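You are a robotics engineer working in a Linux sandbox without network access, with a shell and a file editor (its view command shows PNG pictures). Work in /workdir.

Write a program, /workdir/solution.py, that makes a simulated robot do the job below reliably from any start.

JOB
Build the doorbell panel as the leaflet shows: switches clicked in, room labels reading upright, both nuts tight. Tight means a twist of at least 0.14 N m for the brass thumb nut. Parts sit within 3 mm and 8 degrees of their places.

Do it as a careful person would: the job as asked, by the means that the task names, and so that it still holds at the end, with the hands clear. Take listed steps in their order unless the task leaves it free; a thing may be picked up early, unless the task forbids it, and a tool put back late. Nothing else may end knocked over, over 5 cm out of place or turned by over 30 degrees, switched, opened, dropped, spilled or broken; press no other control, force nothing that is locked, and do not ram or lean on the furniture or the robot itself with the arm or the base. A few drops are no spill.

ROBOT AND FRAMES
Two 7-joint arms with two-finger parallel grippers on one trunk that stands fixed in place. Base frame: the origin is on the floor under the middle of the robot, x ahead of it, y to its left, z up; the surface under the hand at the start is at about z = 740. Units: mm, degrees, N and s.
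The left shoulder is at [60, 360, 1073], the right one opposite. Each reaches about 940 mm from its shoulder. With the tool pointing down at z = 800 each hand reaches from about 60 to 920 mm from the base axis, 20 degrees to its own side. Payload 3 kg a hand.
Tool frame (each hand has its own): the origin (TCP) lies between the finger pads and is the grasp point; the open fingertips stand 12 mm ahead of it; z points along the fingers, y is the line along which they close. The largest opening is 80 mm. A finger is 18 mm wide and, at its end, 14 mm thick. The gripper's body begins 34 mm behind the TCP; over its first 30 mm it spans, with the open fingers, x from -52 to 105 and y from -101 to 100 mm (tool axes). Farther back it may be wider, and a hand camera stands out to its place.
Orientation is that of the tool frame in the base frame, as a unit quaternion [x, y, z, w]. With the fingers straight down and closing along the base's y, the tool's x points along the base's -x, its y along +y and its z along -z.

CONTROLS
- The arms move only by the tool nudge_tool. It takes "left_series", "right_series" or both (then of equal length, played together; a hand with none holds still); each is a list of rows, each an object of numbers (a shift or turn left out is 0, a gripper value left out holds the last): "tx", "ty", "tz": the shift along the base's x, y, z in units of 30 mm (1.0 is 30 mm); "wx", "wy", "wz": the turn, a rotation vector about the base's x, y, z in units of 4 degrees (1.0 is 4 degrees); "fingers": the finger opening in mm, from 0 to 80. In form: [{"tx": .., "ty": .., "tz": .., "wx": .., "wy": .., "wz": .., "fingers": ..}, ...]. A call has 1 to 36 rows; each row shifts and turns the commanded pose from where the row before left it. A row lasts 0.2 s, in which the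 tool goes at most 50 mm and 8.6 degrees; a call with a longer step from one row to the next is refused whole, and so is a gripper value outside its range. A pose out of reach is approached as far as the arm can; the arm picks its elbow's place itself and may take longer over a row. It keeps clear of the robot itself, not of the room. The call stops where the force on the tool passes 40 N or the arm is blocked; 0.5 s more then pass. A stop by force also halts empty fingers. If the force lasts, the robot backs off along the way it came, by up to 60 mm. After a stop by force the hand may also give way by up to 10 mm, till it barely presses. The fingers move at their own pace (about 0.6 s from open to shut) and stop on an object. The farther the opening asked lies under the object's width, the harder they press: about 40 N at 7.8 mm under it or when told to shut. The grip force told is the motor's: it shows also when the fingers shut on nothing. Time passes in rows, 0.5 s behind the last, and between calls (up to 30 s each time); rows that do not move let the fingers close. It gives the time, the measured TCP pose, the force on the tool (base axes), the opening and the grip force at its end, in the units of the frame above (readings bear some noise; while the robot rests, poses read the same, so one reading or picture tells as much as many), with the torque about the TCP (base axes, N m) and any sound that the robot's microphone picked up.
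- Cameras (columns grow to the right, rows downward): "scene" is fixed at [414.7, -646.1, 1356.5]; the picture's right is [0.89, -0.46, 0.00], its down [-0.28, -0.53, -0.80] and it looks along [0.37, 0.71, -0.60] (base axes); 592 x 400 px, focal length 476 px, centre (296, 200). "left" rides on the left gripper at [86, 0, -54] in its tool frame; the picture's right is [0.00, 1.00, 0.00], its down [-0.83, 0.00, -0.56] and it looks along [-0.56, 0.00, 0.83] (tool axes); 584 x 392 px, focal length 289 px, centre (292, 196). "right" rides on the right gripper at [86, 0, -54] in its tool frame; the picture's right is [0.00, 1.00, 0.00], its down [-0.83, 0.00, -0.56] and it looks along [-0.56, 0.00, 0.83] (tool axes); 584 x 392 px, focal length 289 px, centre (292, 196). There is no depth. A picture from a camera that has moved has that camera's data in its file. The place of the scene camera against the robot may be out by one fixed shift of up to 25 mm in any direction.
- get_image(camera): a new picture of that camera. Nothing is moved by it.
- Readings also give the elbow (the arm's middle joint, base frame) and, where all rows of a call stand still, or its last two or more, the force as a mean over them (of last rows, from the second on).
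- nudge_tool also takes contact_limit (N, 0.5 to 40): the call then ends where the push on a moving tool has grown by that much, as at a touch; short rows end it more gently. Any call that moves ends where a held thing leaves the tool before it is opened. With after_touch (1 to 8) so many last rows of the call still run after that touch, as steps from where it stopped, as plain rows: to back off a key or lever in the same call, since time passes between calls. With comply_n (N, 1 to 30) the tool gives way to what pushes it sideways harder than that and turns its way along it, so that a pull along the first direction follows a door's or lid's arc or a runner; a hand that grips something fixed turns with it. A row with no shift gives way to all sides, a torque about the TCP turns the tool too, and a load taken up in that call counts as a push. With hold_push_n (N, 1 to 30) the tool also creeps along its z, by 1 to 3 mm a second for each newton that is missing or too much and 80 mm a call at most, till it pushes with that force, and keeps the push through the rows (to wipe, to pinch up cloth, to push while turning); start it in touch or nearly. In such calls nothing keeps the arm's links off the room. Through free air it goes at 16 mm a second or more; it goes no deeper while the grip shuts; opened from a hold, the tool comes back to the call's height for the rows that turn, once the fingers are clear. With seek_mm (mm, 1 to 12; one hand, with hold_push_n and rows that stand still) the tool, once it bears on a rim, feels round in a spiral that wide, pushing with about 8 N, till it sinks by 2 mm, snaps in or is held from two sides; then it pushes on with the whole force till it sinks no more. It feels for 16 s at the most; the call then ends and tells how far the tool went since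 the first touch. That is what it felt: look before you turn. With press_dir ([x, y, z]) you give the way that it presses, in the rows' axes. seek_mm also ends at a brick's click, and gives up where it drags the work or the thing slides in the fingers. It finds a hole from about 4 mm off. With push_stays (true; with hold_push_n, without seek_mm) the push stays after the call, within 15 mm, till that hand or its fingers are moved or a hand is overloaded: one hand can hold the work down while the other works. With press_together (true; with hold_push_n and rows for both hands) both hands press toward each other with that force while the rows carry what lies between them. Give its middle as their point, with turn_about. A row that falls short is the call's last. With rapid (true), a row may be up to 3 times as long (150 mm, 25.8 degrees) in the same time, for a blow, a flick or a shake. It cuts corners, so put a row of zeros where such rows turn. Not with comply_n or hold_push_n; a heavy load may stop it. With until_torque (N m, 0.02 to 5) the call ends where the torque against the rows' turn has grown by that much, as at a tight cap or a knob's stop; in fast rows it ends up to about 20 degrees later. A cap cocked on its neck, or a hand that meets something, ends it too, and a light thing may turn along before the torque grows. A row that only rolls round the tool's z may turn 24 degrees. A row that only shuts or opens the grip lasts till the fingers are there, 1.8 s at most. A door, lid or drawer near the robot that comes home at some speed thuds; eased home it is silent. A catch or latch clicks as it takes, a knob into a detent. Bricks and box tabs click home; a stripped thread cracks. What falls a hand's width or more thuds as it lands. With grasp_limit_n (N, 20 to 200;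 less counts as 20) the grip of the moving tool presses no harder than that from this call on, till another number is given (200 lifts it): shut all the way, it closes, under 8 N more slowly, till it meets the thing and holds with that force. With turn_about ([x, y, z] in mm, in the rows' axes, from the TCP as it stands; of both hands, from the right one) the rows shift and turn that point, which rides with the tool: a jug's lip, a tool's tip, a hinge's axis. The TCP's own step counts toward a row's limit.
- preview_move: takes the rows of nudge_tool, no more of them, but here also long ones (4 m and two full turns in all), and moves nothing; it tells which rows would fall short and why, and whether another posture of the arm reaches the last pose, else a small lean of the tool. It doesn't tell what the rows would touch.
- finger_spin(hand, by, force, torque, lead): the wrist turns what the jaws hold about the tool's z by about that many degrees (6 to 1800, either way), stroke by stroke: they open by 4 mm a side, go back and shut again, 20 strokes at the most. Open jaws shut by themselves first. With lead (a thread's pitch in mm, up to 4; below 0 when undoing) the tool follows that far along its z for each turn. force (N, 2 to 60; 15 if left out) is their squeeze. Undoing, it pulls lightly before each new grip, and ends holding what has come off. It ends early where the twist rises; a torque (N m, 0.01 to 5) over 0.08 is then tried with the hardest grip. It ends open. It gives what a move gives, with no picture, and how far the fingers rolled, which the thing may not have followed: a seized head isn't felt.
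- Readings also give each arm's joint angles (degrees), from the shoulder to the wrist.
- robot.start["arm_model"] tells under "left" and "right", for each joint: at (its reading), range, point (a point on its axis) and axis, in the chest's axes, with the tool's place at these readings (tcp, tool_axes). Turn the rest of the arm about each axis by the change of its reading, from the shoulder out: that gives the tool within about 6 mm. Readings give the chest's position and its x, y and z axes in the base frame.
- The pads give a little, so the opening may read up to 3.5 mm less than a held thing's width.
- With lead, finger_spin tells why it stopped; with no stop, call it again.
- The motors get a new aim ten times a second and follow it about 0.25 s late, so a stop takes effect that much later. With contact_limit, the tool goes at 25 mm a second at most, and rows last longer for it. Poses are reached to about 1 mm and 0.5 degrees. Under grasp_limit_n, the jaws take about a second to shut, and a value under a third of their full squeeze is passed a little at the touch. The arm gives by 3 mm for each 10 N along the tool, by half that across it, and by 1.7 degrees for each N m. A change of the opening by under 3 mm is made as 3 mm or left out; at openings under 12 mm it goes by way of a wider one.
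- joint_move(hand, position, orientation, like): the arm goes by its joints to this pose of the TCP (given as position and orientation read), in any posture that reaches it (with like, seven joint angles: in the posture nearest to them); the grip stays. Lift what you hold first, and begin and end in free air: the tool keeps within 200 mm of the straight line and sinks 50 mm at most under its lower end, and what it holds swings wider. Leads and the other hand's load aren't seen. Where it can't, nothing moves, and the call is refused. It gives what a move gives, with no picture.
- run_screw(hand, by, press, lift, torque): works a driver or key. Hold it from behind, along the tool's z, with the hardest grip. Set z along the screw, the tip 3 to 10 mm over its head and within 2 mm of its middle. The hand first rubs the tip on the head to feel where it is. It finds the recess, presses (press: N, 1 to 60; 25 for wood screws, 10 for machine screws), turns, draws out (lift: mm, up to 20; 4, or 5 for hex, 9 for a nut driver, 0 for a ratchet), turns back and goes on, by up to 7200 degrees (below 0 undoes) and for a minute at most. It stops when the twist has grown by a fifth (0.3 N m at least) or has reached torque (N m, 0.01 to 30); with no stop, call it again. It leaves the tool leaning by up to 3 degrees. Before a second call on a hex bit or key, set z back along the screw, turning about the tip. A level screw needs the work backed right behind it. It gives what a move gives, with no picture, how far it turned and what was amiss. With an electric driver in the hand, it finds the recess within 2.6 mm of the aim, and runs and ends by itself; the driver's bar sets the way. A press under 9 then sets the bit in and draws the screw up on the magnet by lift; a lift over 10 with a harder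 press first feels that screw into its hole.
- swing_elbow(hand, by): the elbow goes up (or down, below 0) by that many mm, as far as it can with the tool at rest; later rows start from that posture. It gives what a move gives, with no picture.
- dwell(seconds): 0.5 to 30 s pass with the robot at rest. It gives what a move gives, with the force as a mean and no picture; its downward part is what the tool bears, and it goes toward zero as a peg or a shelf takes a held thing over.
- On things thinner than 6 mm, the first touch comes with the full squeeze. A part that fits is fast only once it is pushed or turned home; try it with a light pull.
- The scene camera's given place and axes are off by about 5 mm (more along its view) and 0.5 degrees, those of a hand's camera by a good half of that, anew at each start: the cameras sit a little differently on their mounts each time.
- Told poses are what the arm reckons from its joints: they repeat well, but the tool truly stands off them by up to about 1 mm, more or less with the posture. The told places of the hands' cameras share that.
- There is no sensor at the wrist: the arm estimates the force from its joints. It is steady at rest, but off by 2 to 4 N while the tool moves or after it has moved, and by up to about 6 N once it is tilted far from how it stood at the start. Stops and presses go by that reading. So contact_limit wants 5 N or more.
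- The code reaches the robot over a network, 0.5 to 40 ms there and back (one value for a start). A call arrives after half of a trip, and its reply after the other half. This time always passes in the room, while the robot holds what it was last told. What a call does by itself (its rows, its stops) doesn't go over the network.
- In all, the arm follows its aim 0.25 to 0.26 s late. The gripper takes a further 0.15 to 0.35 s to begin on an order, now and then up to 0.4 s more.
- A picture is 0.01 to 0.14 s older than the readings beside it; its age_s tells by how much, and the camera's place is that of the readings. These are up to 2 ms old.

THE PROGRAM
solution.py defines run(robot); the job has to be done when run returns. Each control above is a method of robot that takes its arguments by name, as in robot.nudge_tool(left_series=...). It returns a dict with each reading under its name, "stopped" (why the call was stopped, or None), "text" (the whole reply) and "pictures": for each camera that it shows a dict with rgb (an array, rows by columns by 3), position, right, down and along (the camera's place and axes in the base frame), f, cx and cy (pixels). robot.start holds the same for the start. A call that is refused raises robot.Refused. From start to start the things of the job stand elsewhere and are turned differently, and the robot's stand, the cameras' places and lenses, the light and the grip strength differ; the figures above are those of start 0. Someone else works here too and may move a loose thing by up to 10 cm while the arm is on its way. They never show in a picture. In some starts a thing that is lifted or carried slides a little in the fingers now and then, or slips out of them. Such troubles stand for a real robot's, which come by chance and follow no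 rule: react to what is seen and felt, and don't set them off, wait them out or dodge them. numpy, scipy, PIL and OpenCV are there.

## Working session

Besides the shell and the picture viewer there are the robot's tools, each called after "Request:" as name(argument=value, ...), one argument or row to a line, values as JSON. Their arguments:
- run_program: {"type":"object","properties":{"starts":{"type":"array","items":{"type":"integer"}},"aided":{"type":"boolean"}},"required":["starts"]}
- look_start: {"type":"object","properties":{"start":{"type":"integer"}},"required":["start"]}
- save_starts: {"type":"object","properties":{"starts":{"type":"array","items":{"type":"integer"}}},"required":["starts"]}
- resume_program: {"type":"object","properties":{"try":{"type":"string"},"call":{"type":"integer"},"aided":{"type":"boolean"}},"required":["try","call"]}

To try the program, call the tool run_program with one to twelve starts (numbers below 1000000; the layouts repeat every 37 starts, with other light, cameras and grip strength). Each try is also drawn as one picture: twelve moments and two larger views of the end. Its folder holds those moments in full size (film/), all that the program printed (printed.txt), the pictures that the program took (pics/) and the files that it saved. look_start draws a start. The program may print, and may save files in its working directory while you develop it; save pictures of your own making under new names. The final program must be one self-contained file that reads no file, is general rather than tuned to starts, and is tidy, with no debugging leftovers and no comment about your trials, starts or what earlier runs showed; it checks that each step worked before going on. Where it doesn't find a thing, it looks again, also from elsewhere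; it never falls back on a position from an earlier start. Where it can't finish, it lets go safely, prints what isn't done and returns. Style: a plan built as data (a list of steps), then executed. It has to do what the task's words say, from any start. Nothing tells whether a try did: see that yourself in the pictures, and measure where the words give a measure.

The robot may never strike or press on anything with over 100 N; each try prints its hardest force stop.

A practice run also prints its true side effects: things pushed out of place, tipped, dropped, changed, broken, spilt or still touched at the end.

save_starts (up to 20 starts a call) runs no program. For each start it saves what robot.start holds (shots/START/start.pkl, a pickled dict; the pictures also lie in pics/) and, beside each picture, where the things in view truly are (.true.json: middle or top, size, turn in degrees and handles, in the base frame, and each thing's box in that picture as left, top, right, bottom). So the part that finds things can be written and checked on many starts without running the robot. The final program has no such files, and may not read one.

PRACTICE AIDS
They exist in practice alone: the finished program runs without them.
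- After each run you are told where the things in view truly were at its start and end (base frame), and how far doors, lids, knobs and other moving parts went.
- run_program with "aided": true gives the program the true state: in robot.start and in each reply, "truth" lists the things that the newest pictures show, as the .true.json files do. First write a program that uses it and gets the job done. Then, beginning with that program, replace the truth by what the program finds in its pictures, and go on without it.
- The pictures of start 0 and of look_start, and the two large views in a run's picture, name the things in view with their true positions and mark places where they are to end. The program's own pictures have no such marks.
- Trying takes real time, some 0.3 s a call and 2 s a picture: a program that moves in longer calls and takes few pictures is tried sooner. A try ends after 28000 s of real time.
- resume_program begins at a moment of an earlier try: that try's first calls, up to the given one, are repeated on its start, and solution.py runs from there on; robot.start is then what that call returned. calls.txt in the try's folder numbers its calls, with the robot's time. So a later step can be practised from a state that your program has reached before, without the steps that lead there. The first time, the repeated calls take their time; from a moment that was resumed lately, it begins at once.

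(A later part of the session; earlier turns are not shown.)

```bash
cd /workdir; ls -la runs/017_start7 | head -20; du -sh runs/017_start7; cat runs/017_start7/printed.txt | head; ls -la trace.txt; f=$(ls runs/017_start7/trace.txt trace.txt 2>/dev/null | head -1); wc -l $f; head -420 $f | grep -v "notice\|choose\|look_at" | cut -c1-200 | sed -n 20,200p
```

```text
total 5800
drwxr-xr-x  4 agent agent    4096 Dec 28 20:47 .
drwxr-xr-x 27 agent agent    4096 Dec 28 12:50 ..
-rw-r--r--  1 agent agent  710849 Jan  1  1970 calls.txt
drwxr-xr-x  2 agent agent    4096 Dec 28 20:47 film
-rw-r--r--  1 agent agent 1292164 Jan  1  1970 film.png
drwxr-xr-x  2 agent agent    4096 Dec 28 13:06 pics
-rw-r--r--  1 agent agent       0 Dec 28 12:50 printed.txt
-rw-r--r--  1 agent agent   72625 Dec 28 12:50 solution.py
-rw-r--r--  1 agent agent 3836000 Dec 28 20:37 trace.txt
25M	runs/017_start7
-rw-r--r-- 1 agent agent 0 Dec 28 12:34 trace.txt
26781 runs/017_start7/trace.txt
   #13 t28.3 nudge l [717.1, 30.1, 775.3] F[1.8, 0.4, -1.8] w67.0 g0.1 {'contact_limit': 8} 
   #14 t30.2 nudge l [717.0, 30.6, 775.3] F[0.2, 1.3, 0.6] w46.4 g26.8 {'grasp_limit_n': 30} 
   #15 t33.7 nudge l [607.0, 22.5, 775.0] F[-0.5, -1.2, -1.7] w46.4 g27.1  
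   #16 t35.8 nudge l [607.6, 22.4, 775.4] F[2.9, 0.8, -1.2] w66.2 g0.1  
> refind_plate left
   #17 t36.7 nudge l [607.1, 22.5, 834.7] F[1.0, 1.3, -0.1] w66.2 g0.1  
   #18 t37.8 nudge l [650.2, 23.7, 859.7] F[0.7, 0.9, -1.2] w79.9 g0.2  
   #19 look
     plate (652.92 23.07 739.53 1.23 0.00) q0.79 sh0.97
> mount switch 45.60 21.00 function
   #20 t39.6 nudge l [671.4, 165.7, 817.8] F[1.7, -0.3, -1.3] w60.5 g0.2  
   #21 look
> grasp switch(669.91 161.05 743.98 0.34 0.00) left(669.91 161.05 761.48 0.34 0.00) o44 c0.0
   #22 t42.5 nudge l [669.5, 160.9, 784.7] F[1.5, 1.0, -0.3] w43.9 g0.1  
   #23 look
   #24 t44.0 nudge l [669.8, 161.0, 761.0] F[0.7, -0.5, -0.7] w43.9 g0.1 {'contact_limit': 8} 
   #25 t45.3 nudge l [669.7, 161.0, 761.0] F[0.8, -0.5, -0.6] w21.2 g39.2 {'grasp_limit_n': 200} 
< grasp  True
     grasp q0.61 sh1.00 (669.62 161.30 744.09 0.34 0.00) held(0.14 0.00 16.91 -0.00 0.26)
> align (45.60 0.00 21.00 0.00 0.00)
   #26 t46.5 nudge l [669.4, 161.3, 788.2] F[2.3, 1.6, -0.5] w21.2 g38.8  
   #27 t48.6 nudge l [698.3, 24.3, 788.8] F[0.4, 1.6, -0.6] w21.2 g38.9  
   #28 t49.3 nudge l [698.3, 24.4, 786.8] F[2.4, -0.5, -0.9] w21.2 g39.3  
   #29 look
> inspect_load View
< inspect_load  True
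     inspect_load q0.61 sh0.95 (698.11 24.30 770.32 1.01 0.43) held(0.32 -0.02 16.48 -0.10 0.26)
     plate (653.17 23.62 739.94 1.29 0.00) q0.83 sh0.97
   #30 t50.2 nudge l [699.2, 23.9, 784.7] F[1.7, 0.3, -0.5] w21.2 g39.0  
< align  (699.01 24.64 777.42 1.19 0.26)
   #31 t51.7 nudge l [699.0, 24.0, 780.6] F[1.0, 1.1, 0.4] w21.2 g39.0 {'contact_limit': 6} stopped in row 4 (left hand): the force on the tool changed by as much as was asked
   #32 t57.4 nudge l [699.7, 24.0, 779.1] F[0.7, 1.3, 5.9] w21.2 g39.0 {'hold_push_n': 6} 
   #33 t58.9 nudge l [700.0, 23.6, 779.0] F[1.0, 0.7, 10.3] w21.2 g39.1 {'hold_push_n': 12, 'comply_n': 2} 
   #34 t60.5 nudge l [699.9, 23.7, 778.8] F[0.1, 0.7, 19.7] w21.2 g38.5 {'hold_push_n': 20, 'comply_n': 2} 
   #35 t62.0 nudge l [699.6, 23.7, 777.9] F[0.2, 3.4, 31.2] w21.2 g39.1 {'hold_push_n': 30, 'comply_n': 2} heard: snap
> let_go
   #36 t64.2 nudge l [700.8, 23.9, 778.0] F[1.6, 1.5, 0.2] w34.2 g0.0  
   #37 t65.1 nudge l [694.8, 25.4, 797.6] F[3.0, 0.0, -1.3] w34.2 g0.0  
> confirm left switch (45.60 0.00 21.00 0.00 0.00)
   #38 look
     plate (654.94 22.76 739.81 1.07 0.00) q0.82 sh0.97
     confirm q0.82 sh0.99 (700.54 23.65 761.08 1.07 0.00) rel(45.61 0.04 21.26 0.00 0.00)
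> mount switch -12.60 21.00 function
   #39 t66.1 nudge l [695.1, 26.1, 835.5] F[2.1, -0.2, -2.5] w34.2 g0.1  
   #40 t68.0 nudge l [670.3, 220.2, 818.9] F[2.9, 0.6, -1.1] w60.1 g0.1  
   #41 look
> grasp switch(670.11 218.91 744.07 89.89 0.00) left(670.11 218.91 761.57 -0.11 0.00) o44 c0.0
   #42 t70.9 nudge l [669.7, 219.2, 786.0] F[1.4, 0.4, -1.3] w44.3 g0.2  
   #43 look
   #44 t72.6 nudge l [669.4, 219.2, 761.7] F[-0.4, -0.4, -0.3] w44.3 g0.0 {'contact_limit': 8} 
   #45 t73.9 nudge l [669.6, 219.2, 761.9] F[-0.1, -0.5, -1.1] w21.2 g39.0 {'grasp_limit_n': 200} 
< grasp  True
     grasp q0.62 sh0.98 (669.64 219.31 744.09 90.16 0.00) held(-0.00 0.00 17.81 0.00 0.26)
> align (-12.60 0.00 21.00 0.00 0.00)
   #46 t75.0 nudge l [669.4, 219.2, 790.6] F[2.0, -0.6, -1.8] w21.2 g38.3  
   #47 t77.5 nudge l [642.0, 22.4, 790.7] F[1.0, -1.3, 0.2] w21.2 g38.5  
   #48 t78.3 nudge l [642.8, 22.4, 788.8] F[2.6, 0.6, -1.6] w21.2 g39.0  
   #49 look
> inspect_load View
< inspect_load  True
     inspect_load q0.62 sh0.98 (642.75 22.40 771.35 1.39 0.16) held(0.11 0.03 17.45 -0.27 0.26)
     plate (654.91 23.04 739.88 1.03 0.00) q0.72 sh0.94
   #50 t79.1 nudge l [643.1, 22.3, 786.7] F[0.5, -0.2, 1.2] w21.2 g39.1  
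< align  (642.38 22.86 778.33 0.76 0.26)
   #51 t80.5 nudge l [642.7, 22.3, 780.1] F[1.8, 0.7, 0.7] w21.2 g39.5 {'contact_limit': 6} 
   #52 t82.0 nudge l [642.6, 22.4, 779.8] F[2.0, 0.4, 12.4] w21.2 g38.8 {'hold_push_n': 12, 'comply_n': 2} 
   #53 t83.5 nudge l [642.3, 22.7, 779.0] F[0.1, 1.1, 19.2] w21.2 g39.2 {'hold_push_n': 20, 'comply_n': 2} heard: snap
> let_go
   #54 t85.2 nudge l [642.2, 22.8, 778.9] F[1.2, -0.5, 0.4] w34.2 g0.1  
   #55 t86.0 nudge l [638.8, 24.0, 806.5] F[2.6, 1.2, -1.1] w34.2 g0.0  
> confirm left switch (-12.60 0.00 21.00 0.00 0.00)
   #56 look
     plate (655.07 22.71 739.74 0.99 0.00) q0.64 sh0.87
     confirm q0.64 sh0.94 (642.48 22.57 761.10 0.99 0.00) rel(-12.59 0.07 21.36 -0.00 0.00)
> mount switch -70.80 21.00 function
   #57 t86.8 nudge l [638.9, 23.9, 835.4] F[1.2, 1.2, -0.7] w34.2 g0.1  
   #58 t89.9 nudge l [723.9, 383.7, 819.0] F[0.7, -0.6, -1.4] w60.1 g0.0  
   #59 look
> grasp switch(723.35 383.94 739.92 73.36 0.00) left(723.35 383.94 757.42 -16.64 0.00) o44 c0.6
   #60 t92.2 nudge l [724.3, 383.7, 781.7] F[3.0, -1.1, -0.7] w44.3 g0.1  
   #61 look
   #62 t93.9 nudge l [723.3, 383.9, 757.8] F[3.3, -0.1, -0.1] w44.3 g0.0 {'contact_limit': 8} 
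   #63 t95.3 nudge l [723.2, 383.9, 758.0] F[3.3, 0.0, -0.1] w21.2 g39.2 {'grasp_limit_n': 200} 
< grasp  True
     grasp q0.78 sh1.00 (723.35 384.24 739.85 73.30 0.00) held(-0.09 0.00 18.15 0.00 0.26)
> align (-70.80 0.00 21.00 0.00 0.00)
   #64 t96.4 nudge l [723.3, 384.0, 790.6] F[2.0, 0.7, -0.4] w21.2 g39.2  
   #65 t100.9 nudge l [583.3, 22.1, 790.1] F[1.6, 0.1, -1.4] w21.2 g39.0  
   #66 t101.7 nudge l [584.1, 21.8, 789.0] F[1.5, -0.2, -1.4] w21.2 g39.0  
   #67 look
> inspect_load View
< inspect_load  True
     inspect_load q0.78 sh0.98 (584.10 21.88 771.37 1.08 0.25) held(-0.02 -0.05 17.63 -0.01 0.26)
     plate (655.37 22.75 739.89 1.07 0.00) q0.52 sh0.88
   #68 t102.5 nudge l [583.9, 21.5, 786.3] F[1.9, 0.8, -1.4] w21.2 g39.1  
< align  (584.61 21.42 778.52 1.06 0.25)
   #69 t103.8 nudge l [584.5, 21.4, 780.0] F[0.4, 0.0, 0.5] w21.2 g39.0 {'contact_limit': 6} 
   #70 t105.3 nudge l [584.7, 21.7, 779.9] F[1.1, 0.2, 9.8] w21.2 g39.4 {'hold_push_n': 12, 'comply_n': 2} 
   #71 t106.9 nudge l [584.7, 21.5, 779.8] F[-0.1, 1.9, 19.4] w21.2 g39.7 {'hold_push_n': 20, 'comply_n': 2} 
   #72 t108.4 nudge l [584.5, 21.5, 778.9] F[0.6, 3.7, 30.6] w21.2 g38.8 {'hold_push_n': 30, 'comply_n': 2} heard: snap
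> let_go
   #73 t110.6 nudge l [584.2, 21.8, 778.8] F[3.3, 0.1, 0.7] w34.2 g0.0  
   #74 t111.5 nudge l [580.9, 25.1, 800.7] F[1.6, 0.4, -2.0] w34.2 g0.0  
> confirm left switch (-70.80 0.00 21.00 0.00 0.00)
   #75 look
     plate (655.12 22.79 739.88 0.93 0.00) q0.54 sh0.85
     confirm q0.54 sh0.97 (584.21 21.81 761.31 0.93 0.00) rel(-70.91 0.17 21.43 0.00 0.00)
> mount red label 72.70 21.00 function
   #76 t112.3 nudge l [580.9, 24.9, 834.8] F[0.7, 0.2, -0.2] w34.2 g0.0  
   #77 t115.3 nudge l [479.5, 400.2, 979.9] F[0.6, -0.3, 0.7] w34.2 g0.0  
   #78 t118.4 nudge r [751.0, -141.2, 817.6] F[-1.2, 1.5, -1.0] w79.9 g0.1  
   #79 look
> grasp red label(746.88 -142.56 744.07 11.16 0.00) right(746.88 -142.56 765.07 11.16 0.00) o62 c0.4
   #80 t121.2 nudge r [747.0, -142.1, 788.2] F[-0.8, 1.6, 0.4] w61.9 g0.0  
   #81 look
   #82 t122.9 nudge r [747.5, -142.1, 764.6] F[-1.5, -1.6, 0.8] w61.9 g0.0 {'contact_limit': 8} 
   #83 t124.2 nudge r [747.8, -142.1, 764.8] F[-0.6, -3.1, -0.1] w39.2 g38.9 {'grasp_limit_n': 200} 
< grasp  True
     grasp q0.67 sh0.76 (747.03 -142.81 744.46 11.24 0.00) held(0.92 0.00 20.35 0.00 0.26)
> align (72.70 0.00 21.00 0.00 0.00)
   #84 t125.5 nudge r [747.3, -142.4, 794.9] F[-0.1, 0.7, -1.8] w39.2 g39.2  
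   #85 t127.9 nudge r [727.8, 24.1, 795.0] F[0.6, -0.1, -0.6] w39.2 g39.1  
   #86 t128.6 nudge r [728.8, 24.3, 792.3] F[0.5, 1.5, -0.4] w39.2 g38.6  
   #87 look
> inspect_load View
< inspect_load  True
     inspect_load q0.67 sh0.81 (726.25 24.22 772.43 0.88 0.33) held(2.62 -0.06 19.86 0.06 0.26)
     plate (654.94 23.16 740.87 1.02 0.00) q0.62 sh0.86
   #88 t129.6 nudge r [729.5, 24.1, 791.1] F[0.5, -1.2, 0.9] w39.2 g38.9  
< align  (730.21 24.64 781.74 1.07 0.26)
   #89 t131.2 nudge r [729.9, 25.0, 782.1] F[-2.0, -1.2, -1.2] w39.2 g38.9 {'contact_limit': 6} 
> let_go
   #90 t132.3 nudge r [729.9, 25.0, 782.1] F[-1.8, -1.1, -1.1] w52.2 g0.1  
   #91 t133.8 nudge r [730.1, 23.7, 820.9] F[-0.4, -0.7, -0.1] w52.2 g0.0  
> confirm right red label (72.70 0.00 21.00 0.00 0.00)
   #92 look
     plate (655.06 23.27 740.87 0.94 0.00) q0.60 sh0.88
     confirm q0.60 sh0.82 (728.27 24.53 761.71 0.94 0.00) rel(73.22 0.06 20.84 0.00 0.00)
> mount yellow label 14.50 21.00 function
   #93 t134.6 nudge r [730.2, 23.9, 835.1] F[-0.1, 0.2, 0.0] w52.2 g0.1  
   #94 t136.5 nudge r [676.8, -156.4, 818.0] F[-0.9, 1.0, 0.8] w78.1 g0.0  
   #95 look
> grasp yellow label(678.25 -156.18 743.95 11.01 0.00) right(678.25 -156.18 764.95 11.01 0.00) o62 c0.4
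   #96 t139.6 nudge r [677.9, -155.8, 788.8] F[-1.1, -0.2, 0.9] w61.9 g0.2  
   #97 look
   #98 t141.2 nudge r [677.1, -155.5, 764.7] F[-0.9, 0.0, -1.2] w61.9 g0.0 {'contact_limit': 8} 
   #99 t143.0 nudge r [677.2, -155.4, 764.9] F[-0.1, 0.1, 0.6] w39.2 g39.4 {'grasp_limit_n': 200} 
< grasp  True
     grasp q0.70 sh0.84 (677.78 -156.04 744.40 10.68 0.00) held(-0.37 0.00 20.51 0.00 0.26)
> align (14.50 0.00 21.00 0.00 0.00)
   #100 t144.3 nudge r [676.8, -156.1, 795.2] F[-0.4, 1.2, -1.5] w39.2 g39.4  
   #101 t146.8 nudge r [669.5, 23.5, 796.0] F[-0.4, 0.9, 0.0] w39.2 g38.8  
   #102 t147.5 nudge r [669.6, 23.3, 793.9] F[0.4, 0.7, -0.6] w39.2 g38.6  
   #103 look
> inspect_load View
< inspect_load  True
     inspect_load q0.70 sh0.82 (668.71 23.18 774.24 1.09 0.08) held(0.95 -0.07 19.65 0.08 0.26)
     plate (655.04 23.68 740.85 1.07 0.00) q0.62 sh0.90
   #104 t148.3 nudge r [670.3, 23.7, 791.1] F[-0.8, -0.3, -0.4] w39.2 g39.3  
< align  (670.40 24.09 781.50 1.15 0.26)
   #105 t149.9 nudge r [670.3, 23.7, 786.6] F[-1.2, -0.7, -2.2] w39.2 g39.0 {'contact_limit': 6} stopped in row 5 (right hand): the force on the tool changed by as much as was asked
   #106 t167.2 nudge r [672.5, 20.0, 781.9] F[5.3, 2.8, 8.4] w39.2 g39.0 {'hold_push_n': 12, 'seek_mm': 2.5} the right tool went since the first touch: [2.2, -3.7, 0.1]
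> let_go
   #107 t169.0 nudge r [672.5, 20.1, 781.9] F[-1.5, -1.6, 1.4] w52.2 g0.0  
   #108 t169.8 nudge r [668.7, 17.7, 816.0] F[-0.9, -0.1, -0.3] w52.2 g0.1  
> confirm right yellow label (14.50 0.00 21.00 0.00 0.00)
   #109 look
     plate (657.67 20.25 741.00 0.21 0.00) q0.42 sh0.78
     confirm q0.42 sh0.88 (672.28 19.93 762.03 0.21 0.00) rel(14.61 -0.37 21.03 0.00 0.00)
> mount blue label -43.70 21.00 function
   #110 t170.9 nudge r [668.3, 17.7, 834.3] F[1.5, -0.5, -1.2] w52.2 g0.0  
   #111 t173.6 nudge r [817.3, -127.7, 818.6] F[-0.5, -0.1, -0.8] w78.1 g0.2  
   #112 look
> grasp blue label(815.44 -129.73 744.09 10.74 0.00) right(815.44 -129.73 765.09 10.74 0.00) o62 c0.4
   #113 t176.3 nudge r [815.3, -129.7, 789.9] F[0.0, -1.5, -1.9] w61.9 g0.0  
   #114 look
   #115 t178.0 nudge r [815.1, -129.6, 765.9] F[0.0, 0.7, 1.4] w61.9 g0.0 {'contact_limit': 8} 
   #116 t180.0 nudge r [815.1, -129.6, 765.9] F[-1.5, -0.5, 1.4] w39.2 g39.0 {'grasp_limit_n': 200} 
< grasp  True
     grasp q0.72 sh0.88 (815.20 -129.95 744.42 10.71 0.00) held(-0.03 0.00 21.48 0.00 0.00)
> align (-43.70 0.00 21.00 0.00 0.00)
```

```bash
cd /workdir && head -520 runs/017_start7/trace.txt | grep -v "notice\|choose\|look_at\|inspect_load View\|inspect_load  True\|let_go\|< grasp" | cut -c1-330 | awk '/mount blue/{f=1} f' | grep -v "look$" | head -150 | cut -c1-250
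```

```text
> mount blue label -43.70 21.00 function
   #110 t170.9 nudge r [668.3, 17.7, 834.3] F[1.5, -0.5, -1.2] w52.2 g0.0  
   #111 t173.6 nudge r [817.3, -127.7, 818.6] F[-0.5, -0.1, -0.8] w78.1 g0.2  
> grasp blue label(815.44 -129.73 744.09 10.74 0.00) right(815.44 -129.73 765.09 10.74 0.00) o62 c0.4
   #113 t176.3 nudge r [815.3, -129.7, 789.9] F[0.0, -1.5, -1.9] w61.9 g0.0  
   #115 t178.0 nudge r [815.1, -129.6, 765.9] F[0.0, 0.7, 1.4] w61.9 g0.0 {'contact_limit': 8} 
   #116 t180.0 nudge r [815.1, -129.6, 765.9] F[-1.5, -0.5, 1.4] w39.2 g39.0 {'grasp_limit_n': 200} 
     grasp q0.72 sh0.88 (815.20 -129.95 744.42 10.71 0.00) held(-0.03 0.00 21.48 0.00 0.00)
> align (-43.70 0.00 21.00 0.00 0.00)
   #117 t181.4 nudge r [815.1, -129.7, 811.9] F[-1.5, -0.6, -0.7] w39.2 g38.6  
   #118 t184.5 nudge r [613.8, 18.9, 812.2] F[-1.6, -1.2, 0.2] w39.2 g39.0  
   #119 t185.4 nudge r [613.7, 20.2, 795.0] F[-1.0, -0.5, -0.2] w39.2 g38.9  
     inspect_load q0.72 sh0.77 (613.03 20.08 773.69 0.21 0.21) held(0.73 -0.07 21.31 0.04 0.00)
     plate (657.81 20.92 740.80 0.29 0.01) q0.53 sh0.83
   #121 t186.3 nudge r [614.7, 20.1, 792.9] F[-0.2, 0.0, 0.6] w39.2 g39.7  
< align  (614.84 20.78 783.10 0.33 0.01)
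   #122 t188.0 nudge r [615.2, 20.8, 787.3] F[-1.2, 1.5, 0.5] w39.2 g38.9 {'contact_limit': 6} stopped in row 5 (right hand): the force on the tool changed by as much as was asked
   #123 t205.3 nudge r [605.2, 28.1, 781.7] F[-2.6, -5.1, 9.3] w39.2 g39.2 {'hold_push_n': 12, 'seek_mm': 2.5} the right tool went since the first touch: [-10.0, 7.6, -0.9]
   #124 t206.9 nudge r [605.1, 28.1, 781.6] F[-1.4, -1.0, 1.2] w52.2 g0.1  
   #125 t207.6 nudge r [604.5, 27.3, 816.0] F[0.2, 0.2, 0.2] w52.2 g0.0  
> confirm right blue label (-43.70 0.00 21.00 0.00 0.00)
     plate (648.52 27.78 740.82 -0.19 0.01) q0.39 sh0.72
     confirm q0.39 sh0.82 (604.73 28.09 761.09 -0.19 0.01) rel(-43.79 0.17 20.27 -0.00 0.00)
> mount button 45.60 34.50 function
   #127 t208.6 nudge r [603.6, 27.4, 835.3] F[1.8, -0.5, -0.9] w52.2 g0.0  
   #128 t211.9 nudge r [479.5, -399.5, 979.8] F[0.8, 1.0, 0.5] w52.2 g0.1  
   #129 t215.0 nudge l [746.6, 160.8, 818.1] F[-0.2, 0.1, 0.0] w56.2 g0.0  
> grasp button(745.20 160.95 744.03 -0.00 0.00) left(745.20 160.95 762.03 -0.00 0.00) o40 c0.0
   #131 t217.8 nudge l [744.7, 160.7, 785.7] F[2.4, -0.1, -0.8] w40.0 g0.1  
   #133 t219.3 nudge l [745.4, 161.6, 761.9] F[0.7, 0.8, -0.6] w40.0 g0.1 {'contact_limit': 8} 
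   #134 t221.4 nudge l [745.5, 161.6, 762.0] F[0.8, 0.8, -0.7] w16.9 g22.6 {'grasp_limit_n': 25} 
     grasp q0.89 sh0.98 (745.22 161.37 744.25 -0.00 0.00) held(0.24 0.00 17.75 0.00 0.16)
> align (45.60 0.00 34.50 0.00 0.00)
   #135 t222.9 nudge l [745.5, 161.6, 808.4] F[0.8, 0.3, -2.4] w16.9 g22.2  
   #136 t225.1 nudge l [694.4, 27.6, 808.4] F[0.5, 1.7, -1.0] w16.9 g22.0  
   #137 t225.8 nudge l [694.3, 27.9, 805.1] F[1.8, -0.3, -1.5] w16.9 g22.0  
     inspect_load q0.89 sh0.93 (694.20 27.76 787.43 -0.34 0.06) held(0.08 -0.17 17.66 0.00 0.16)
     plate (647.59 26.87 739.17 -0.44 0.01) q0.60 sh0.88
   #139 t226.7 nudge l [693.3, 26.5, 801.6] F[0.7, 0.1, -2.1] w16.9 g21.9  
< align  (693.30 26.65 791.34 -0.44 0.16)
   #140 t228.2 nudge l [693.6, 26.8, 792.7] F[2.3, -0.5, 2.1] w16.9 g22.3 {'contact_limit': 6} 
   #141 t229.5 nudge l [693.2, 26.9, 791.6] F[1.0, -0.3, -1.8] w29.9 g0.0  
   #142 t230.2 nudge l [693.3, 27.0, 830.8] F[0.6, -0.3, -2.3] w29.9 g0.1  
> confirm left button (45.60 0.00 34.50 0.00 0.00)
     plate (647.64 26.57 739.40 -0.41 0.01) q0.52 sh0.82
     confirm q0.52 sh0.94 (693.21 26.21 775.05 -0.41 0.01) rel(45.58 -0.03 35.65 -0.00 0.00)
> mount button -12.60 34.50 function
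   #144 t231.1 nudge l [693.3, 27.2, 834.5] F[1.3, -0.3, -2.3] w29.9 g0.1  
   #145 t233.0 nudge l [745.1, 219.6, 817.9] F[1.5, -1.1, -0.2] w55.8 g0.0  
> grasp button(745.14 218.88 744.02 -0.00 0.00) left(745.14 218.88 762.02 -0.00 0.00) o40 c0.0
   #147 t235.5 nudge l [744.4, 219.2, 786.4] F[1.2, -1.2, -2.2] w40.3 g0.0  
   #149 t237.2 nudge l [745.0, 218.8, 762.1] F[1.1, -1.5, 0.0] w40.3 g0.0 {'contact_limit': 8} 
   #150 t239.3 nudge l [745.0, 218.9, 762.2] F[1.1, -1.5, 0.0] w16.9 g22.5 {'grasp_limit_n': 25} 
     grasp q0.91 sh0.99 (745.31 219.31 744.16 -0.00 0.00) held(-0.27 0.00 18.04 0.00 0.11)
> align (-12.60 0.00 34.50 0.00 0.00)
   #151 t240.7 nudge l [744.6, 219.4, 806.9] F[2.4, -0.7, -1.3] w16.9 g22.9  
   #152 t243.6 nudge l [634.7, 27.1, 807.2] F[2.4, 1.0, -1.1] w16.9 g22.1  
   #153 t244.4 nudge l [634.4, 27.1, 804.2] F[1.0, 0.7, -0.3] w16.9 g22.2  
     inspect_load q0.91 sh0.90 (634.82 26.99 786.48 -0.66 0.04) held(-0.38 -0.09 17.72 0.00 0.11)
     plate (647.97 26.77 739.21 -0.46 0.01) q0.47 sh0.81
   #155 t245.3 nudge l [635.6, 27.3, 802.2] F[2.1, -0.4, 1.0] w16.9 g22.4  
< align  (634.95 26.97 791.43 -0.46 0.12)
   #156 t247.0 nudge l [635.9, 26.8, 792.6] F[0.7, 1.5, 1.1] w16.9 g22.4 {'contact_limit': 6} 
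   #157 t248.3 nudge l [634.7, 26.8, 791.6] F[2.3, 0.8, -1.5] w29.9 g0.0  
   #158 t249.0 nudge l [635.0, 27.7, 829.8] F[0.8, -0.3, -1.4] w29.9 g0.0  
> confirm left button (-12.60 0.00 34.50 0.00 0.00)
     plate (648.02 26.59 739.13 -0.50 0.01) q0.42 sh0.78
     confirm q0.42 sh0.89 (635.47 26.70 774.67 -0.50 0.01) rel(-12.55 0.00 35.54 0.00 0.00)
> mount button -70.80 34.50 function
   #160 t250.0 nudge l [635.1, 27.4, 835.8] F[2.9, 1.5, -1.5] w29.9 g0.1  
   #161 t253.2 nudge l [718.2, 297.7, 819.2] F[-0.4, 1.3, -1.7] w55.8 g0.0  
> grasp button(717.75 296.95 744.03 0.00 0.00) left(717.75 296.95 762.03 -90.00 0.00) o40 c3.0
   #163 t256.9 nudge l [717.8, 296.7, 786.6] F[1.9, 0.8, -1.8] w40.0 g0.0  
   #165 t258.6 nudge l [718.0, 296.7, 762.7] F[1.9, -1.2, -0.4] w40.0 g0.0 {'contact_limit': 8} 
   #166 t260.8 nudge l [718.0, 296.7, 762.7] F[1.9, -1.1, -0.5] w16.9 g22.8 {'grasp_limit_n': 25} 
     grasp q0.92 sh0.96 (717.71 296.52 744.31 0.00 0.00) held(-0.20 0.00 18.39 0.00 0.26)
> align (-70.80 0.00 34.50 0.00 0.00)
   #167 t262.1 nudge l [717.5, 296.6, 807.9] F[2.6, 1.5, -2.3] w16.9 g22.6  
   #168 t266.0 nudge l [576.3, 26.7, 807.4] F[0.0, -0.6, -2.2] w16.9 g22.7  
   #169 t266.8 nudge l [576.7, 27.4, 805.1] F[3.2, 0.2, -2.5] w16.9 g22.4  
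     inspect_load q0.92 sh0.90 (576.74 27.29 786.99 -0.79 0.14) held(-0.03 -0.17 18.11 0.00 0.26)
     plate (647.99 26.86 739.15 -0.40 0.01) q0.45 sh0.78
   #171 t267.7 nudge l [577.3, 28.3, 802.8] F[1.0, -0.1, -1.0] w16.9 g22.5  
< align  (577.18 27.44 791.75 -0.40 0.25)
   #172 t269.4 nudge l [577.6, 27.8, 792.8] F[2.7, -0.3, -0.3] w16.9 g23.0 {'contact_limit': 6} 
   #173 t270.7 nudge l [577.6, 27.8, 792.8] F[2.7, -0.3, -1.1] w29.9 g0.0  
   #174 t271.6 nudge l [577.1, 28.2, 831.6] F[0.1, 0.0, -0.1] w29.9 g0.1  
> confirm left button (-70.80 0.00 34.50 0.00 0.00)
     plate (647.74 26.35 739.67 -0.43 0.01) q0.44 sh0.80
     confirm q0.44 sh0.93 (577.01 27.29 775.06 -0.43 0.01) rel(-70.72 0.41 35.41 0.00 0.00)
> mount cover 0.00 21.00 function
   #176 t272.5 nudge l [576.9, 28.4, 834.2] F[1.8, 1.8, -1.4] w29.9 g0.1  
   #177 t275.4 nudge l [479.6, 399.9, 979.7] F[1.8, -1.4, -2.3] w29.9 g0.0  
   #178 t278.5 nudge r [761.4, -226.4, 817.8] F[-0.1, -0.2, 1.8] w79.9 g0.0  
> grasp cover(761.99 -227.24 744.84 10.95 0.00) right(761.99 -227.24 767.84 10.95 0.00) o78 c0.4
   #180 t281.2 nudge r [761.8, -226.2, 792.6] F[-1.5, 0.7, -1.7] w79.9 g0.2  
   #182 t282.9 nudge r [762.0, -227.3, 767.2] F[-1.7, 1.5, -1.0] w79.9 g0.0 {'contact_limit': 8} 
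   #183 t284.7 nudge r [762.0, -227.2, 767.4] F[0.0, 1.1, -1.4] w55.8 g38.7 {'grasp_limit_n': 200} 
     grasp q0.96 sh0.98 (762.21 -226.96 744.59 10.98 0.00) held(-0.30 0.00 22.81 0.00 0.16)
> align (0.00 0.00 21.00 0.00 0.00)
   #184 t286.3 nudge r [761.3, -227.4, 824.3] F[-1.0, -0.8, -1.8] w55.8 g39.1  
   #185 t289.2 nudge r [646.2, -33.8, 824.9] F[-0.3, 0.0, -3.5] w55.8 g39.3  
   #186 t289.9 nudge r [646.5, -33.7, 822.9] F[-0.1, 1.0, -1.7] w55.8 g39.4  
   #188 t290.8 nudge r [646.1, -33.8, 825.1] F[0.0, -0.4, -0.6] w55.8 g39.0  
   #189 t292.7 nudge r [648.3, 85.9, 824.7] F[-0.8, 1.2, -3.2] w55.8 g38.8  
   #190 t293.4 nudge r [648.4, 85.9, 823.6] F[-1.0, 0.0, -1.2] w55.8 g38.9  
     inspect_load q0.96 sh0.93 (648.59 85.95 800.79 -0.49 0.26) held(-0.16 -0.08 22.81 -0.10 0.16)
     plate (648.60 27.84 740.54 0.02 0.01) q0.59 sh0.27
   #192 t294.7 nudge r [648.1, 27.4, 825.3] F[0.2, -0.8, -0.8] w55.8 g38.8  
   #193 t295.4 nudge r [648.6, 27.1, 822.2] F[0.1, 0.0, -0.8] w55.8 g39.1  
< align  (648.47 27.87 784.35 -0.09 0.16)
   #194 t298.6 nudge r [648.4, 27.9, 784.6] F[0.6, 1.1, -0.2] w55.8 g39.0 {'contact_limit': 6} 
   #195 t299.9 nudge r [648.4, 27.6, 784.4] F[-0.1, 0.2, -1.5] w68.8 g0.1  
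   #196 t300.6 nudge r [648.3, 27.1, 822.5] F[-0.2, 0.4, -2.0] w68.8 g0.2  
> confirm right cover (0.00 0.00 21.00 0.00 0.00)
     plate (648.46 27.24 740.55 -0.04 0.02) q0.66 sh0.84
     confirm q0.66 sh0.90 (649.55 27.21 761.45 -0.04 0.02) rel(1.10 -0.03 20.90 0.00 0.00)
> mount nut 100.30 45.00 function
   #198 t301.5 nudge r [647.7, 27.0, 835.8] F[0.2, 0.0, -1.1] w68.8 g0.0  
   #199 t305.6 nudge r [480.7, -399.5, 980.2] F[-0.9, 0.5, -0.3] w68.8 g0.1  
   #200 t308.9 nudge l [820.8, 178.3, 819.1] F[2.1, -0.5, -1.0] w59.8 g0.0  
> grasp nut(820.04 179.10 743.94 0.00 0.00) left(820.04 179.10 758.94 -0.00 0.00) o44 c0.0
   #202 t312.0 nudge l [821.0, 179.6, 784.1] F[0.3, 0.8, -0.4] w43.9 g0.0  
   #204 t313.7 nudge l [820.1, 179.6, 758.6] F[1.2, 0.2, -0.2] w43.9 g0.2 {'contact_limit': 8} 
   #205 t315.6 nudge l [820.2, 179.7, 758.8] F[1.5, -1.3, -0.9] w21.2 g22.2 {'grasp_limit_n': 25} 
     grasp q0.76 sh0.89 (819.78 179.39 744.08 0.00 0.00) held(0.36 0.00 14.72 -0.00 0.32)
> align (100.30 0.00 45.00 0.00 0.00)
   #206 t317.2 nudge l [820.3, 179.4, 815.5] F[1.6, 0.3, -1.9] w21.2 g22.1  
   #207 t319.5 nudge l [749.1, 28.0, 815.2] F[1.4, -1.2, -2.8] w21.2 g22.3  
   #208 t320.2 nudge l [748.7, 27.3, 810.5] F[0.4, 0.1, -2.0] w21.2 g22.7  
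     inspect_load q0.76 sh0.71 (748.06 27.40 796.36 -0.27 0.14) held(0.62 0.14 14.15 -0.00 0.32)
     plate (648.08 26.57 739.15 -0.21 0.02) q0.58 sh0.77
   #210 t321.2 nudge l [748.7, 26.5, 805.5] F[0.5, 0.9, -3.4] w21.2 g22.3  
< align  (749.03 26.11 798.33 -0.21 0.31)
   #211 t322.0 nudge l [748.7, 26.5, 805.5] F[-0.2, 1.1, 0.3] w21.2 g22.4 {'contact_limit': 5} 
   #212 t323.5 nudge l [748.7, 26.5, 805.5] F[-3.1, 2.6, 6.1] w21.2 g22.7 {'hold_push_n': 6} 
   #213 t387.4 finge l [748.5, 27.5, 803.6] F[3.1, -1.6, 0.0] w34.6 g0.0 {'by': 1800, 'force': 15, 'torque': 0.21, 'lead': 1.0} fingers rolled: 1130.0 | strokes: 7
   #214 t388.2 nudge l [748.7, 26.5, 801.5] F[1.0, 0.6, -1.0] w34.6 g0.1  
   #215 t449.6 finge l [748.3, 26.8, 800.8] F[0.4, 0.4, -0.6] w34.2 g0.0 {'by': 1800, 'force': 15, 'torque': 0.21, 'lead': 1.0} fingers rolled: 900.0 | strokes: 6
   #216 t450.3 nudge l [749.1, 26.7, 798.8] F[1.9, -0.5, -1.0] w34.2 g0.0  
   #217 t475.1 finge l [748.1, 27.2, 798.9] F[2.0, -1.2, -0.5] w34.2 g0.0 {'by': 1800, 'force': 15, 'torque': 0.21, 'lead': 1.0} fingers rolled: 135.0 | strokes: 3 | stopped: the twist at the wrist rose to the torque asked for
   #218 t475.9 nudge l [749.0, 26.0, 798.7] F[2.2, 0.9, -0.2] w34.2 g0.1  
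   #219 t492.9 finge l [747.7, 26.5, 798.9] F[2.2, 0.6, -1.8] w34.2 g0.0 {'by': 120, 'force': 15, 'torque': 0.21, 'lead': 1.0} fingers rolled: 120.0 | strokes: 2
   #220 t493.6 nudge l [749.8, 26.5, 797.8] F[0.2, -0.5, -1.6] w34.2 g0.0  
   #221 t553.7 finge l [748.2, 28.2, 799.8] F[2.5, -2.3, 0.4] w33.8 g0.1 {'by': 1800, 'force': 15, 'torque': 0.21, 'lead': 1.0} fingers rolled: 522.0 | strokes: 7 | stopped: the twist at the wrist rose to the torque asked for
   #222 t554.5 nudge l [749.1, 26.0, 798.5] F[0.9, -0.6, -1.1] w33.8 g0.1  
   #223 t572.2 finge l [749.5, 26.4, 798.2] F[1.5, -1.2, -0.5] w33.1 g0.0 {'by': 120, 'force': 15, 'torque': 0.21, 'lead': 1.0} fingers rolled: 2.0 | strokes: 2 | stopped: the twist at the wrist rose to the torque asked for
   #224 t572.9 nudge l [749.5, 26.4, 798.2] F[1.4, -1.2, -0.5] w33.1 g0.0  
   #225 t573.6 nudge l [748.7, 26.2, 837.2] F[1.2, 0.8, -1.4] w33.1 g0.0  
> confirm left nut (100.30 0.00 45.00 0.00 0.00)
```

View /workdir/runs/017_start7/film.png

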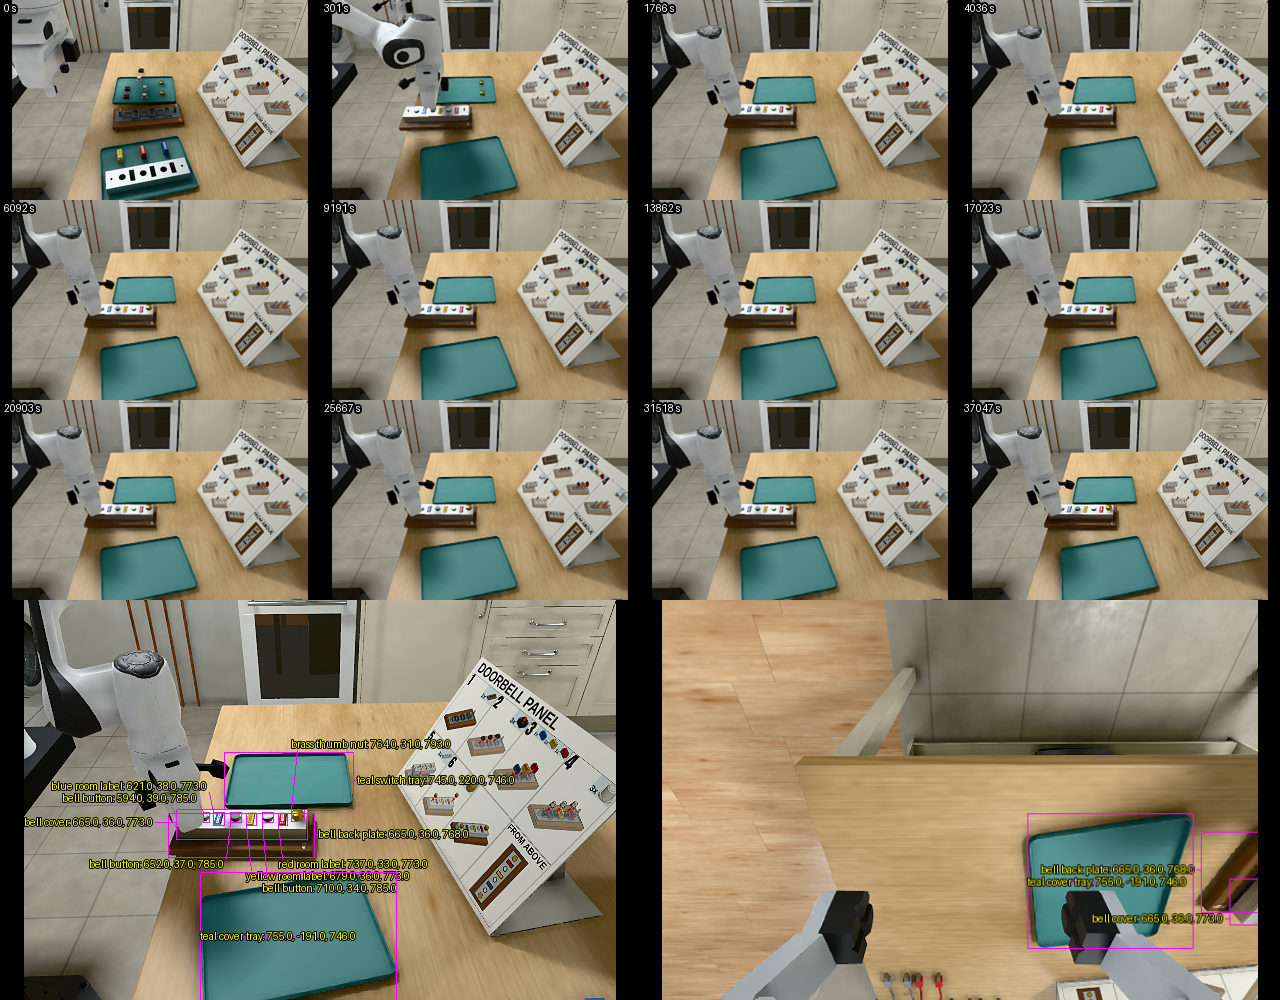

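```bash
cd /workdir && awk '/confirm left nut/{f=1} f' runs/017_start7/trace.txt | grep -v "notice\|choose\|look_at\|inspect_load View\|inspect_load  True\|let_go\|< grasp" | grep -v "look$" | head -44 | cut -c1-330; echo ...; grep -o "} .*" runs/017_start7/trace.txt | sed 's/[0-9.]\+/N/g' | sort | uniq -c | sort -rn | head; tail -4 runs/017_start7/trace.txt | cut -c1-300; sed -n 211,228p runs/017_start7/calls.txt
```

```text
> confirm left nut (100.30 0.00 45.00 0.00 0.00)
     plate (648.84 27.03 739.00 0.25 0.02) q0.91 sh0.97
     confirm q0.91 sh0.85 (748.16 27.53 784.65 0.25 0.02) rel(99.33 0.07 45.63 -0.00 0.00)
> mount nut -100.30 45.00 function
   #227 t580.1 nudge l [819.4, 258.7, 818.7] F[1.9, -0.4, -0.5] w60.1 g0.1  
> grasp nut(819.91 259.05 743.86 0.00 0.00) left(819.91 259.05 758.86 -0.00 0.00) o44 c0.0
   #229 t583.1 nudge l [819.4, 258.8, 782.4] F[0.9, 0.8, -1.8] w43.9 g0.0  
   #231 t584.6 nudge l [820.2, 258.7, 759.1] F[0.6, 0.9, -0.2] w43.9 g0.1 {'contact_limit': 8} 
   #232 t586.6 nudge l [820.2, 258.7, 759.0] F[0.5, 1.3, 0.5] w21.2 g21.9 {'grasp_limit_n': 25} 
     grasp q0.72 sh0.79 (820.25 259.31 744.08 0.00 0.00) held(0.01 0.00 14.92 0.00 0.23)
> align (-100.30 0.00 45.00 0.00 0.00)
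   #233 t588.1 nudge l [819.6, 259.1, 813.8] F[3.5, -0.4, -2.7] w21.2 g22.8  
   #234 t592.4 nudge l [548.5, 27.1, 814.3] F[1.3, -0.3, -3.0] w21.2 g22.4  
   #235 t593.1 nudge l [548.3, 26.8, 808.7] F[0.9, 0.3, -0.9] w21.2 g22.3  
     inspect_load q0.72 sh0.72 (547.84 26.82 794.16 0.05 0.10) held(0.51 -0.00 14.54 0.00 0.23)
     plate (647.84 26.82 739.33 0.03 0.02) q0.66 sh0.85
   #237 t594.0 nudge l [548.5, 27.1, 808.3] F[1.4, 0.9, 1.5] w21.2 g23.0  
< align  (547.98 26.77 798.84 0.03 0.25)
   #238 t595.1 nudge l [548.2, 27.0, 804.9] F[0.3, -1.7, 0.9] w21.2 g23.1 {'contact_limit': 5} stopped in row 2 (left hand): the force on the tool changed by as much as was asked
   #239 t596.7 nudge l [548.2, 26.9, 804.9] F[-1.1, -0.8, 5.4] w21.2 g22.5 {'hold_push_n': 6} 
   #240 t660.5 finge l [548.4, 29.4, 805.9] F[2.0, -1.2, -3.1] w33.8 g0.0 {'by': 1800, 'force': 15, 'torque': 0.21, 'lead': 1.0} fingers rolled: 458.0 | strokes: 10
   #241 t661.3 nudge l [548.1, 27.5, 806.3] F[1.9, 2.5, 3.3] w33.8 g0.0  
   #242 t721.1 finge l [547.3, 30.0, 805.7] F[2.5, -0.6, -1.4] w32.8 g0.1 {'by': 1800, 'force': 15, 'torque': 0.21, 'lead': 1.0} fingers rolled: 880.0 | strokes: 6
   #243 t721.8 nudge l [548.7, 28.0, 806.0] F[0.0, 5.9, 10.0] w32.8 g0.1  
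   #244 t797.1 finge l [544.0, 31.5, 806.6] F[2.1, -0.8, -1.8] w33.5 g0.0 {'by': 1800, 'force': 15, 'torque': 0.21, 'lead': 1.0} fingers rolled: 801.0 | strokes: 8 | stopped: the twist at the wrist rose to the torque asked for
   #245 t797.9 nudge l [547.5, 26.9, 804.8] F[-3.4, 3.1, 12.9] w32.8 g0.1  
   #246 t808.6 finge l [545.1, 33.3, 804.6] F[1.7, -2.1, -0.3] w33.1 g0.1 {'by': 120, 'force': 15, 'torque': 0.21, 'lead': 1.0} fingers rolled: 120.0 | strokes: 2
   #247 t809.3 nudge l [547.3, 29.9, 804.0] F[-7.3, 7.2, 11.5] w32.8 g0.1  
   #248 t851.4 finge l [541.5, 36.4, 806.6] F[2.8, -0.8, -1.4] w52.9 g0.1 {'by': 1800, 'force': 15, 'torque': 0.21, 'lead': 1.0} fingers rolled: 85.0 | strokes: 4 | stopped: the twist at the wrist rose to the torque asked for
   #249 t852.1 nudge l [547.6, 27.5, 798.8] F[0.1, -0.9, -0.1] w52.9 g0.1  
   #250 t873.6 finge l [538.0, 27.9, 800.6] F[0.6, -2.1, -0.6] w31.0 g0.0 {'by': 120, 'force': 15, 'torque': 0.21, 'lead': 1.0} fingers rolled: 19.0 | strokes: 3 | stopped: it turns too hard, or the strokes slip, at about 0.19 N m
   #251 t874.3 nudge l [547.1, 26.9, 798.7] F[1.1, 0.9, 0.5] w31.0 g0.2  
   #252 t877.5 finge l [546.6, 27.0, 798.6] F[1.3, -0.5, -3.6] w0.0 g0.0 {'by': 1800, 'force': 15, 'torque': 0.21, 'lead': 1.0} fingers rolled: 0.0 | strokes: 0 | stopped: the jaws are shut, and hold nothing
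   #253 t878.3 nudge l [547.2, 26.9, 799.5] F[-2.6, 2.3, -0.4] w0.0 g0.0  
   #254 t880.3 finge l [547.3, 26.7, 799.5] F[0.1, 2.6, -0.8] w0.0 g0.1 {'by': 1800, 'force': 15, 'torque': 0.21, 'lead': 1.0} fingers rolled: 0.0 | strokes: 0 | stopped: the jaws are shut, and hold nothing
   #255 t881.0 nudge l [547.5, 26.4, 799.4] F[-2.2, 2.3, -0.5] w0.0 g0.0  
   #256 t883.1 finge l [547.2, 26.9, 799.4] F[0.7, 0.5, 0.0] w0.0 g0.1 {'by': 1800, 'force': 15, 'torque': 0.21, 'lead': 1.0} fingers rolled: 0.0 | strokes: 0 | stopped: the jaws are shut, and hold nothing
   #257 t883.8 nudge l [547.7, 26.4, 799.3] F[-0.8, 0.5, 1.6] w0.0 g0.0  
   #258 t885.8 finge l [547.6, 26.4, 799.3] F[1.6, 1.1, 1.2] w0.0 g0.1 {'by': 1800, 'force': 15, 'torque': 0.21, 'lead': 1.0} fingers rolled: 0.0 | strokes: 0 | stopped: the jaws are shut, and hold nothing
   #259 t886.5 nudge l [547.6, 26.4, 799.3] F[1.7, 1.2, 1.2] w0.0 g0.1  
   #260 t888.6 finge l [547.6, 26.3, 799.3] F[1.8, 1.1, 1.3] w0.0 g0.0 {'by': 1800, 'force': 15, 'torque': 0.21, 'lead': 1.0} fingers rolled: 0.0 | strokes: 0 | stopped: the jaws are shut, and hold nothing
   #261 t889.3 nudge l [547.5, 26.7, 799.3] F[-0.9, 0.1, 1.0] w0.0 g0.0  
   #262 t891.3 finge l [547.4, 26.8, 799.4] F[0.3, 1.6, 0.5] w0.0 g0.0 {'by': 1800, 'force': 15, 'torque': 0.21, 'lead': 1.0} fingers rolled: 0.0 | strokes: 0 | stopped: the jaws are shut, and hold nothing
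   #263 t892.0 nudge l [547.3, 26.7, 799.6] F[3.7, 0.3, -0.9] w0.0 g0.1  
...
  13136 } fingers rolled: N | strokes: N | stopped: the jaws are shut, and hold nothing
     42 } 
      6 } fingers rolled: N | strokes: N
      5 } fingers rolled: N | strokes: N | stopped: the twist at the wrist rose to the torque asked for
      3 } heard: snap
      2 } stopped in row N (right hand): the force on the tool changed by as much as was asked
      2 } stopped in row N (left hand): the force on the tool changed by as much as was asked
      1 } the right tool went since the first touch: [N, -N, N]
      1 } the right tool went since the first touch: [-N, N, -N]
      1 } fingers rolled: N | strokes: N | stopped: it turns too hard, or the strokes slip, at about N N m
   #26520 t37041.1 finge l [548.0, 26.8, 799.3] F[1.6, -2.7, -8.2] w0.0 g0.0 {'by': 1800, 'force': 15, 'torque': 0.21, 'lead': 1.0} fingers rolled: 0.0 | strokes: 0 | stopped: the jaws are shut, and hold nothing
   #26521 t37041.8 nudge l [548.0, 26.8, 799.3] F[1.5, -2.9, -8.2] w0.0 g0.0  
   #26522 t37043.9 finge l [548.0, 26.8, 799.3] F[1.5, -2.9, -8.2] w0.0 g0.1 {'by': 1800, 'force': 15, 'torque': 0.21, 'lead': 1.0} fingers rolled: 0.0 | strokes: 0 | stopped: the jaws are shut, and hold nothing
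   #26523 t37044.6 nudge l [548.0, 26.8, 799.3] F[1.6, -2.8, -8.2] w0.0 g0.0  
211 322.0 s nudge_tool
212 323.5 s nudge_tool
213 387.4 s finger_spin
214 388.2 s nudge_tool
215 449.6 s finger_spin
216 450.3 s nudge_tool
217 475.1 s finger_spin
218 475.9 s nudge_tool
219 492.9 s finger_spin
220 493.6 s nudge_tool
221 553.7 s finger_spin
222 554.5 s nudge_tool
223 572.2 s finger_spin
224 572.9 s nudge_tool
225 573.6 s nudge_tool
226 573.7 s get_image
227 580.1 s nudge_tool
228 580.1 s get_image
```

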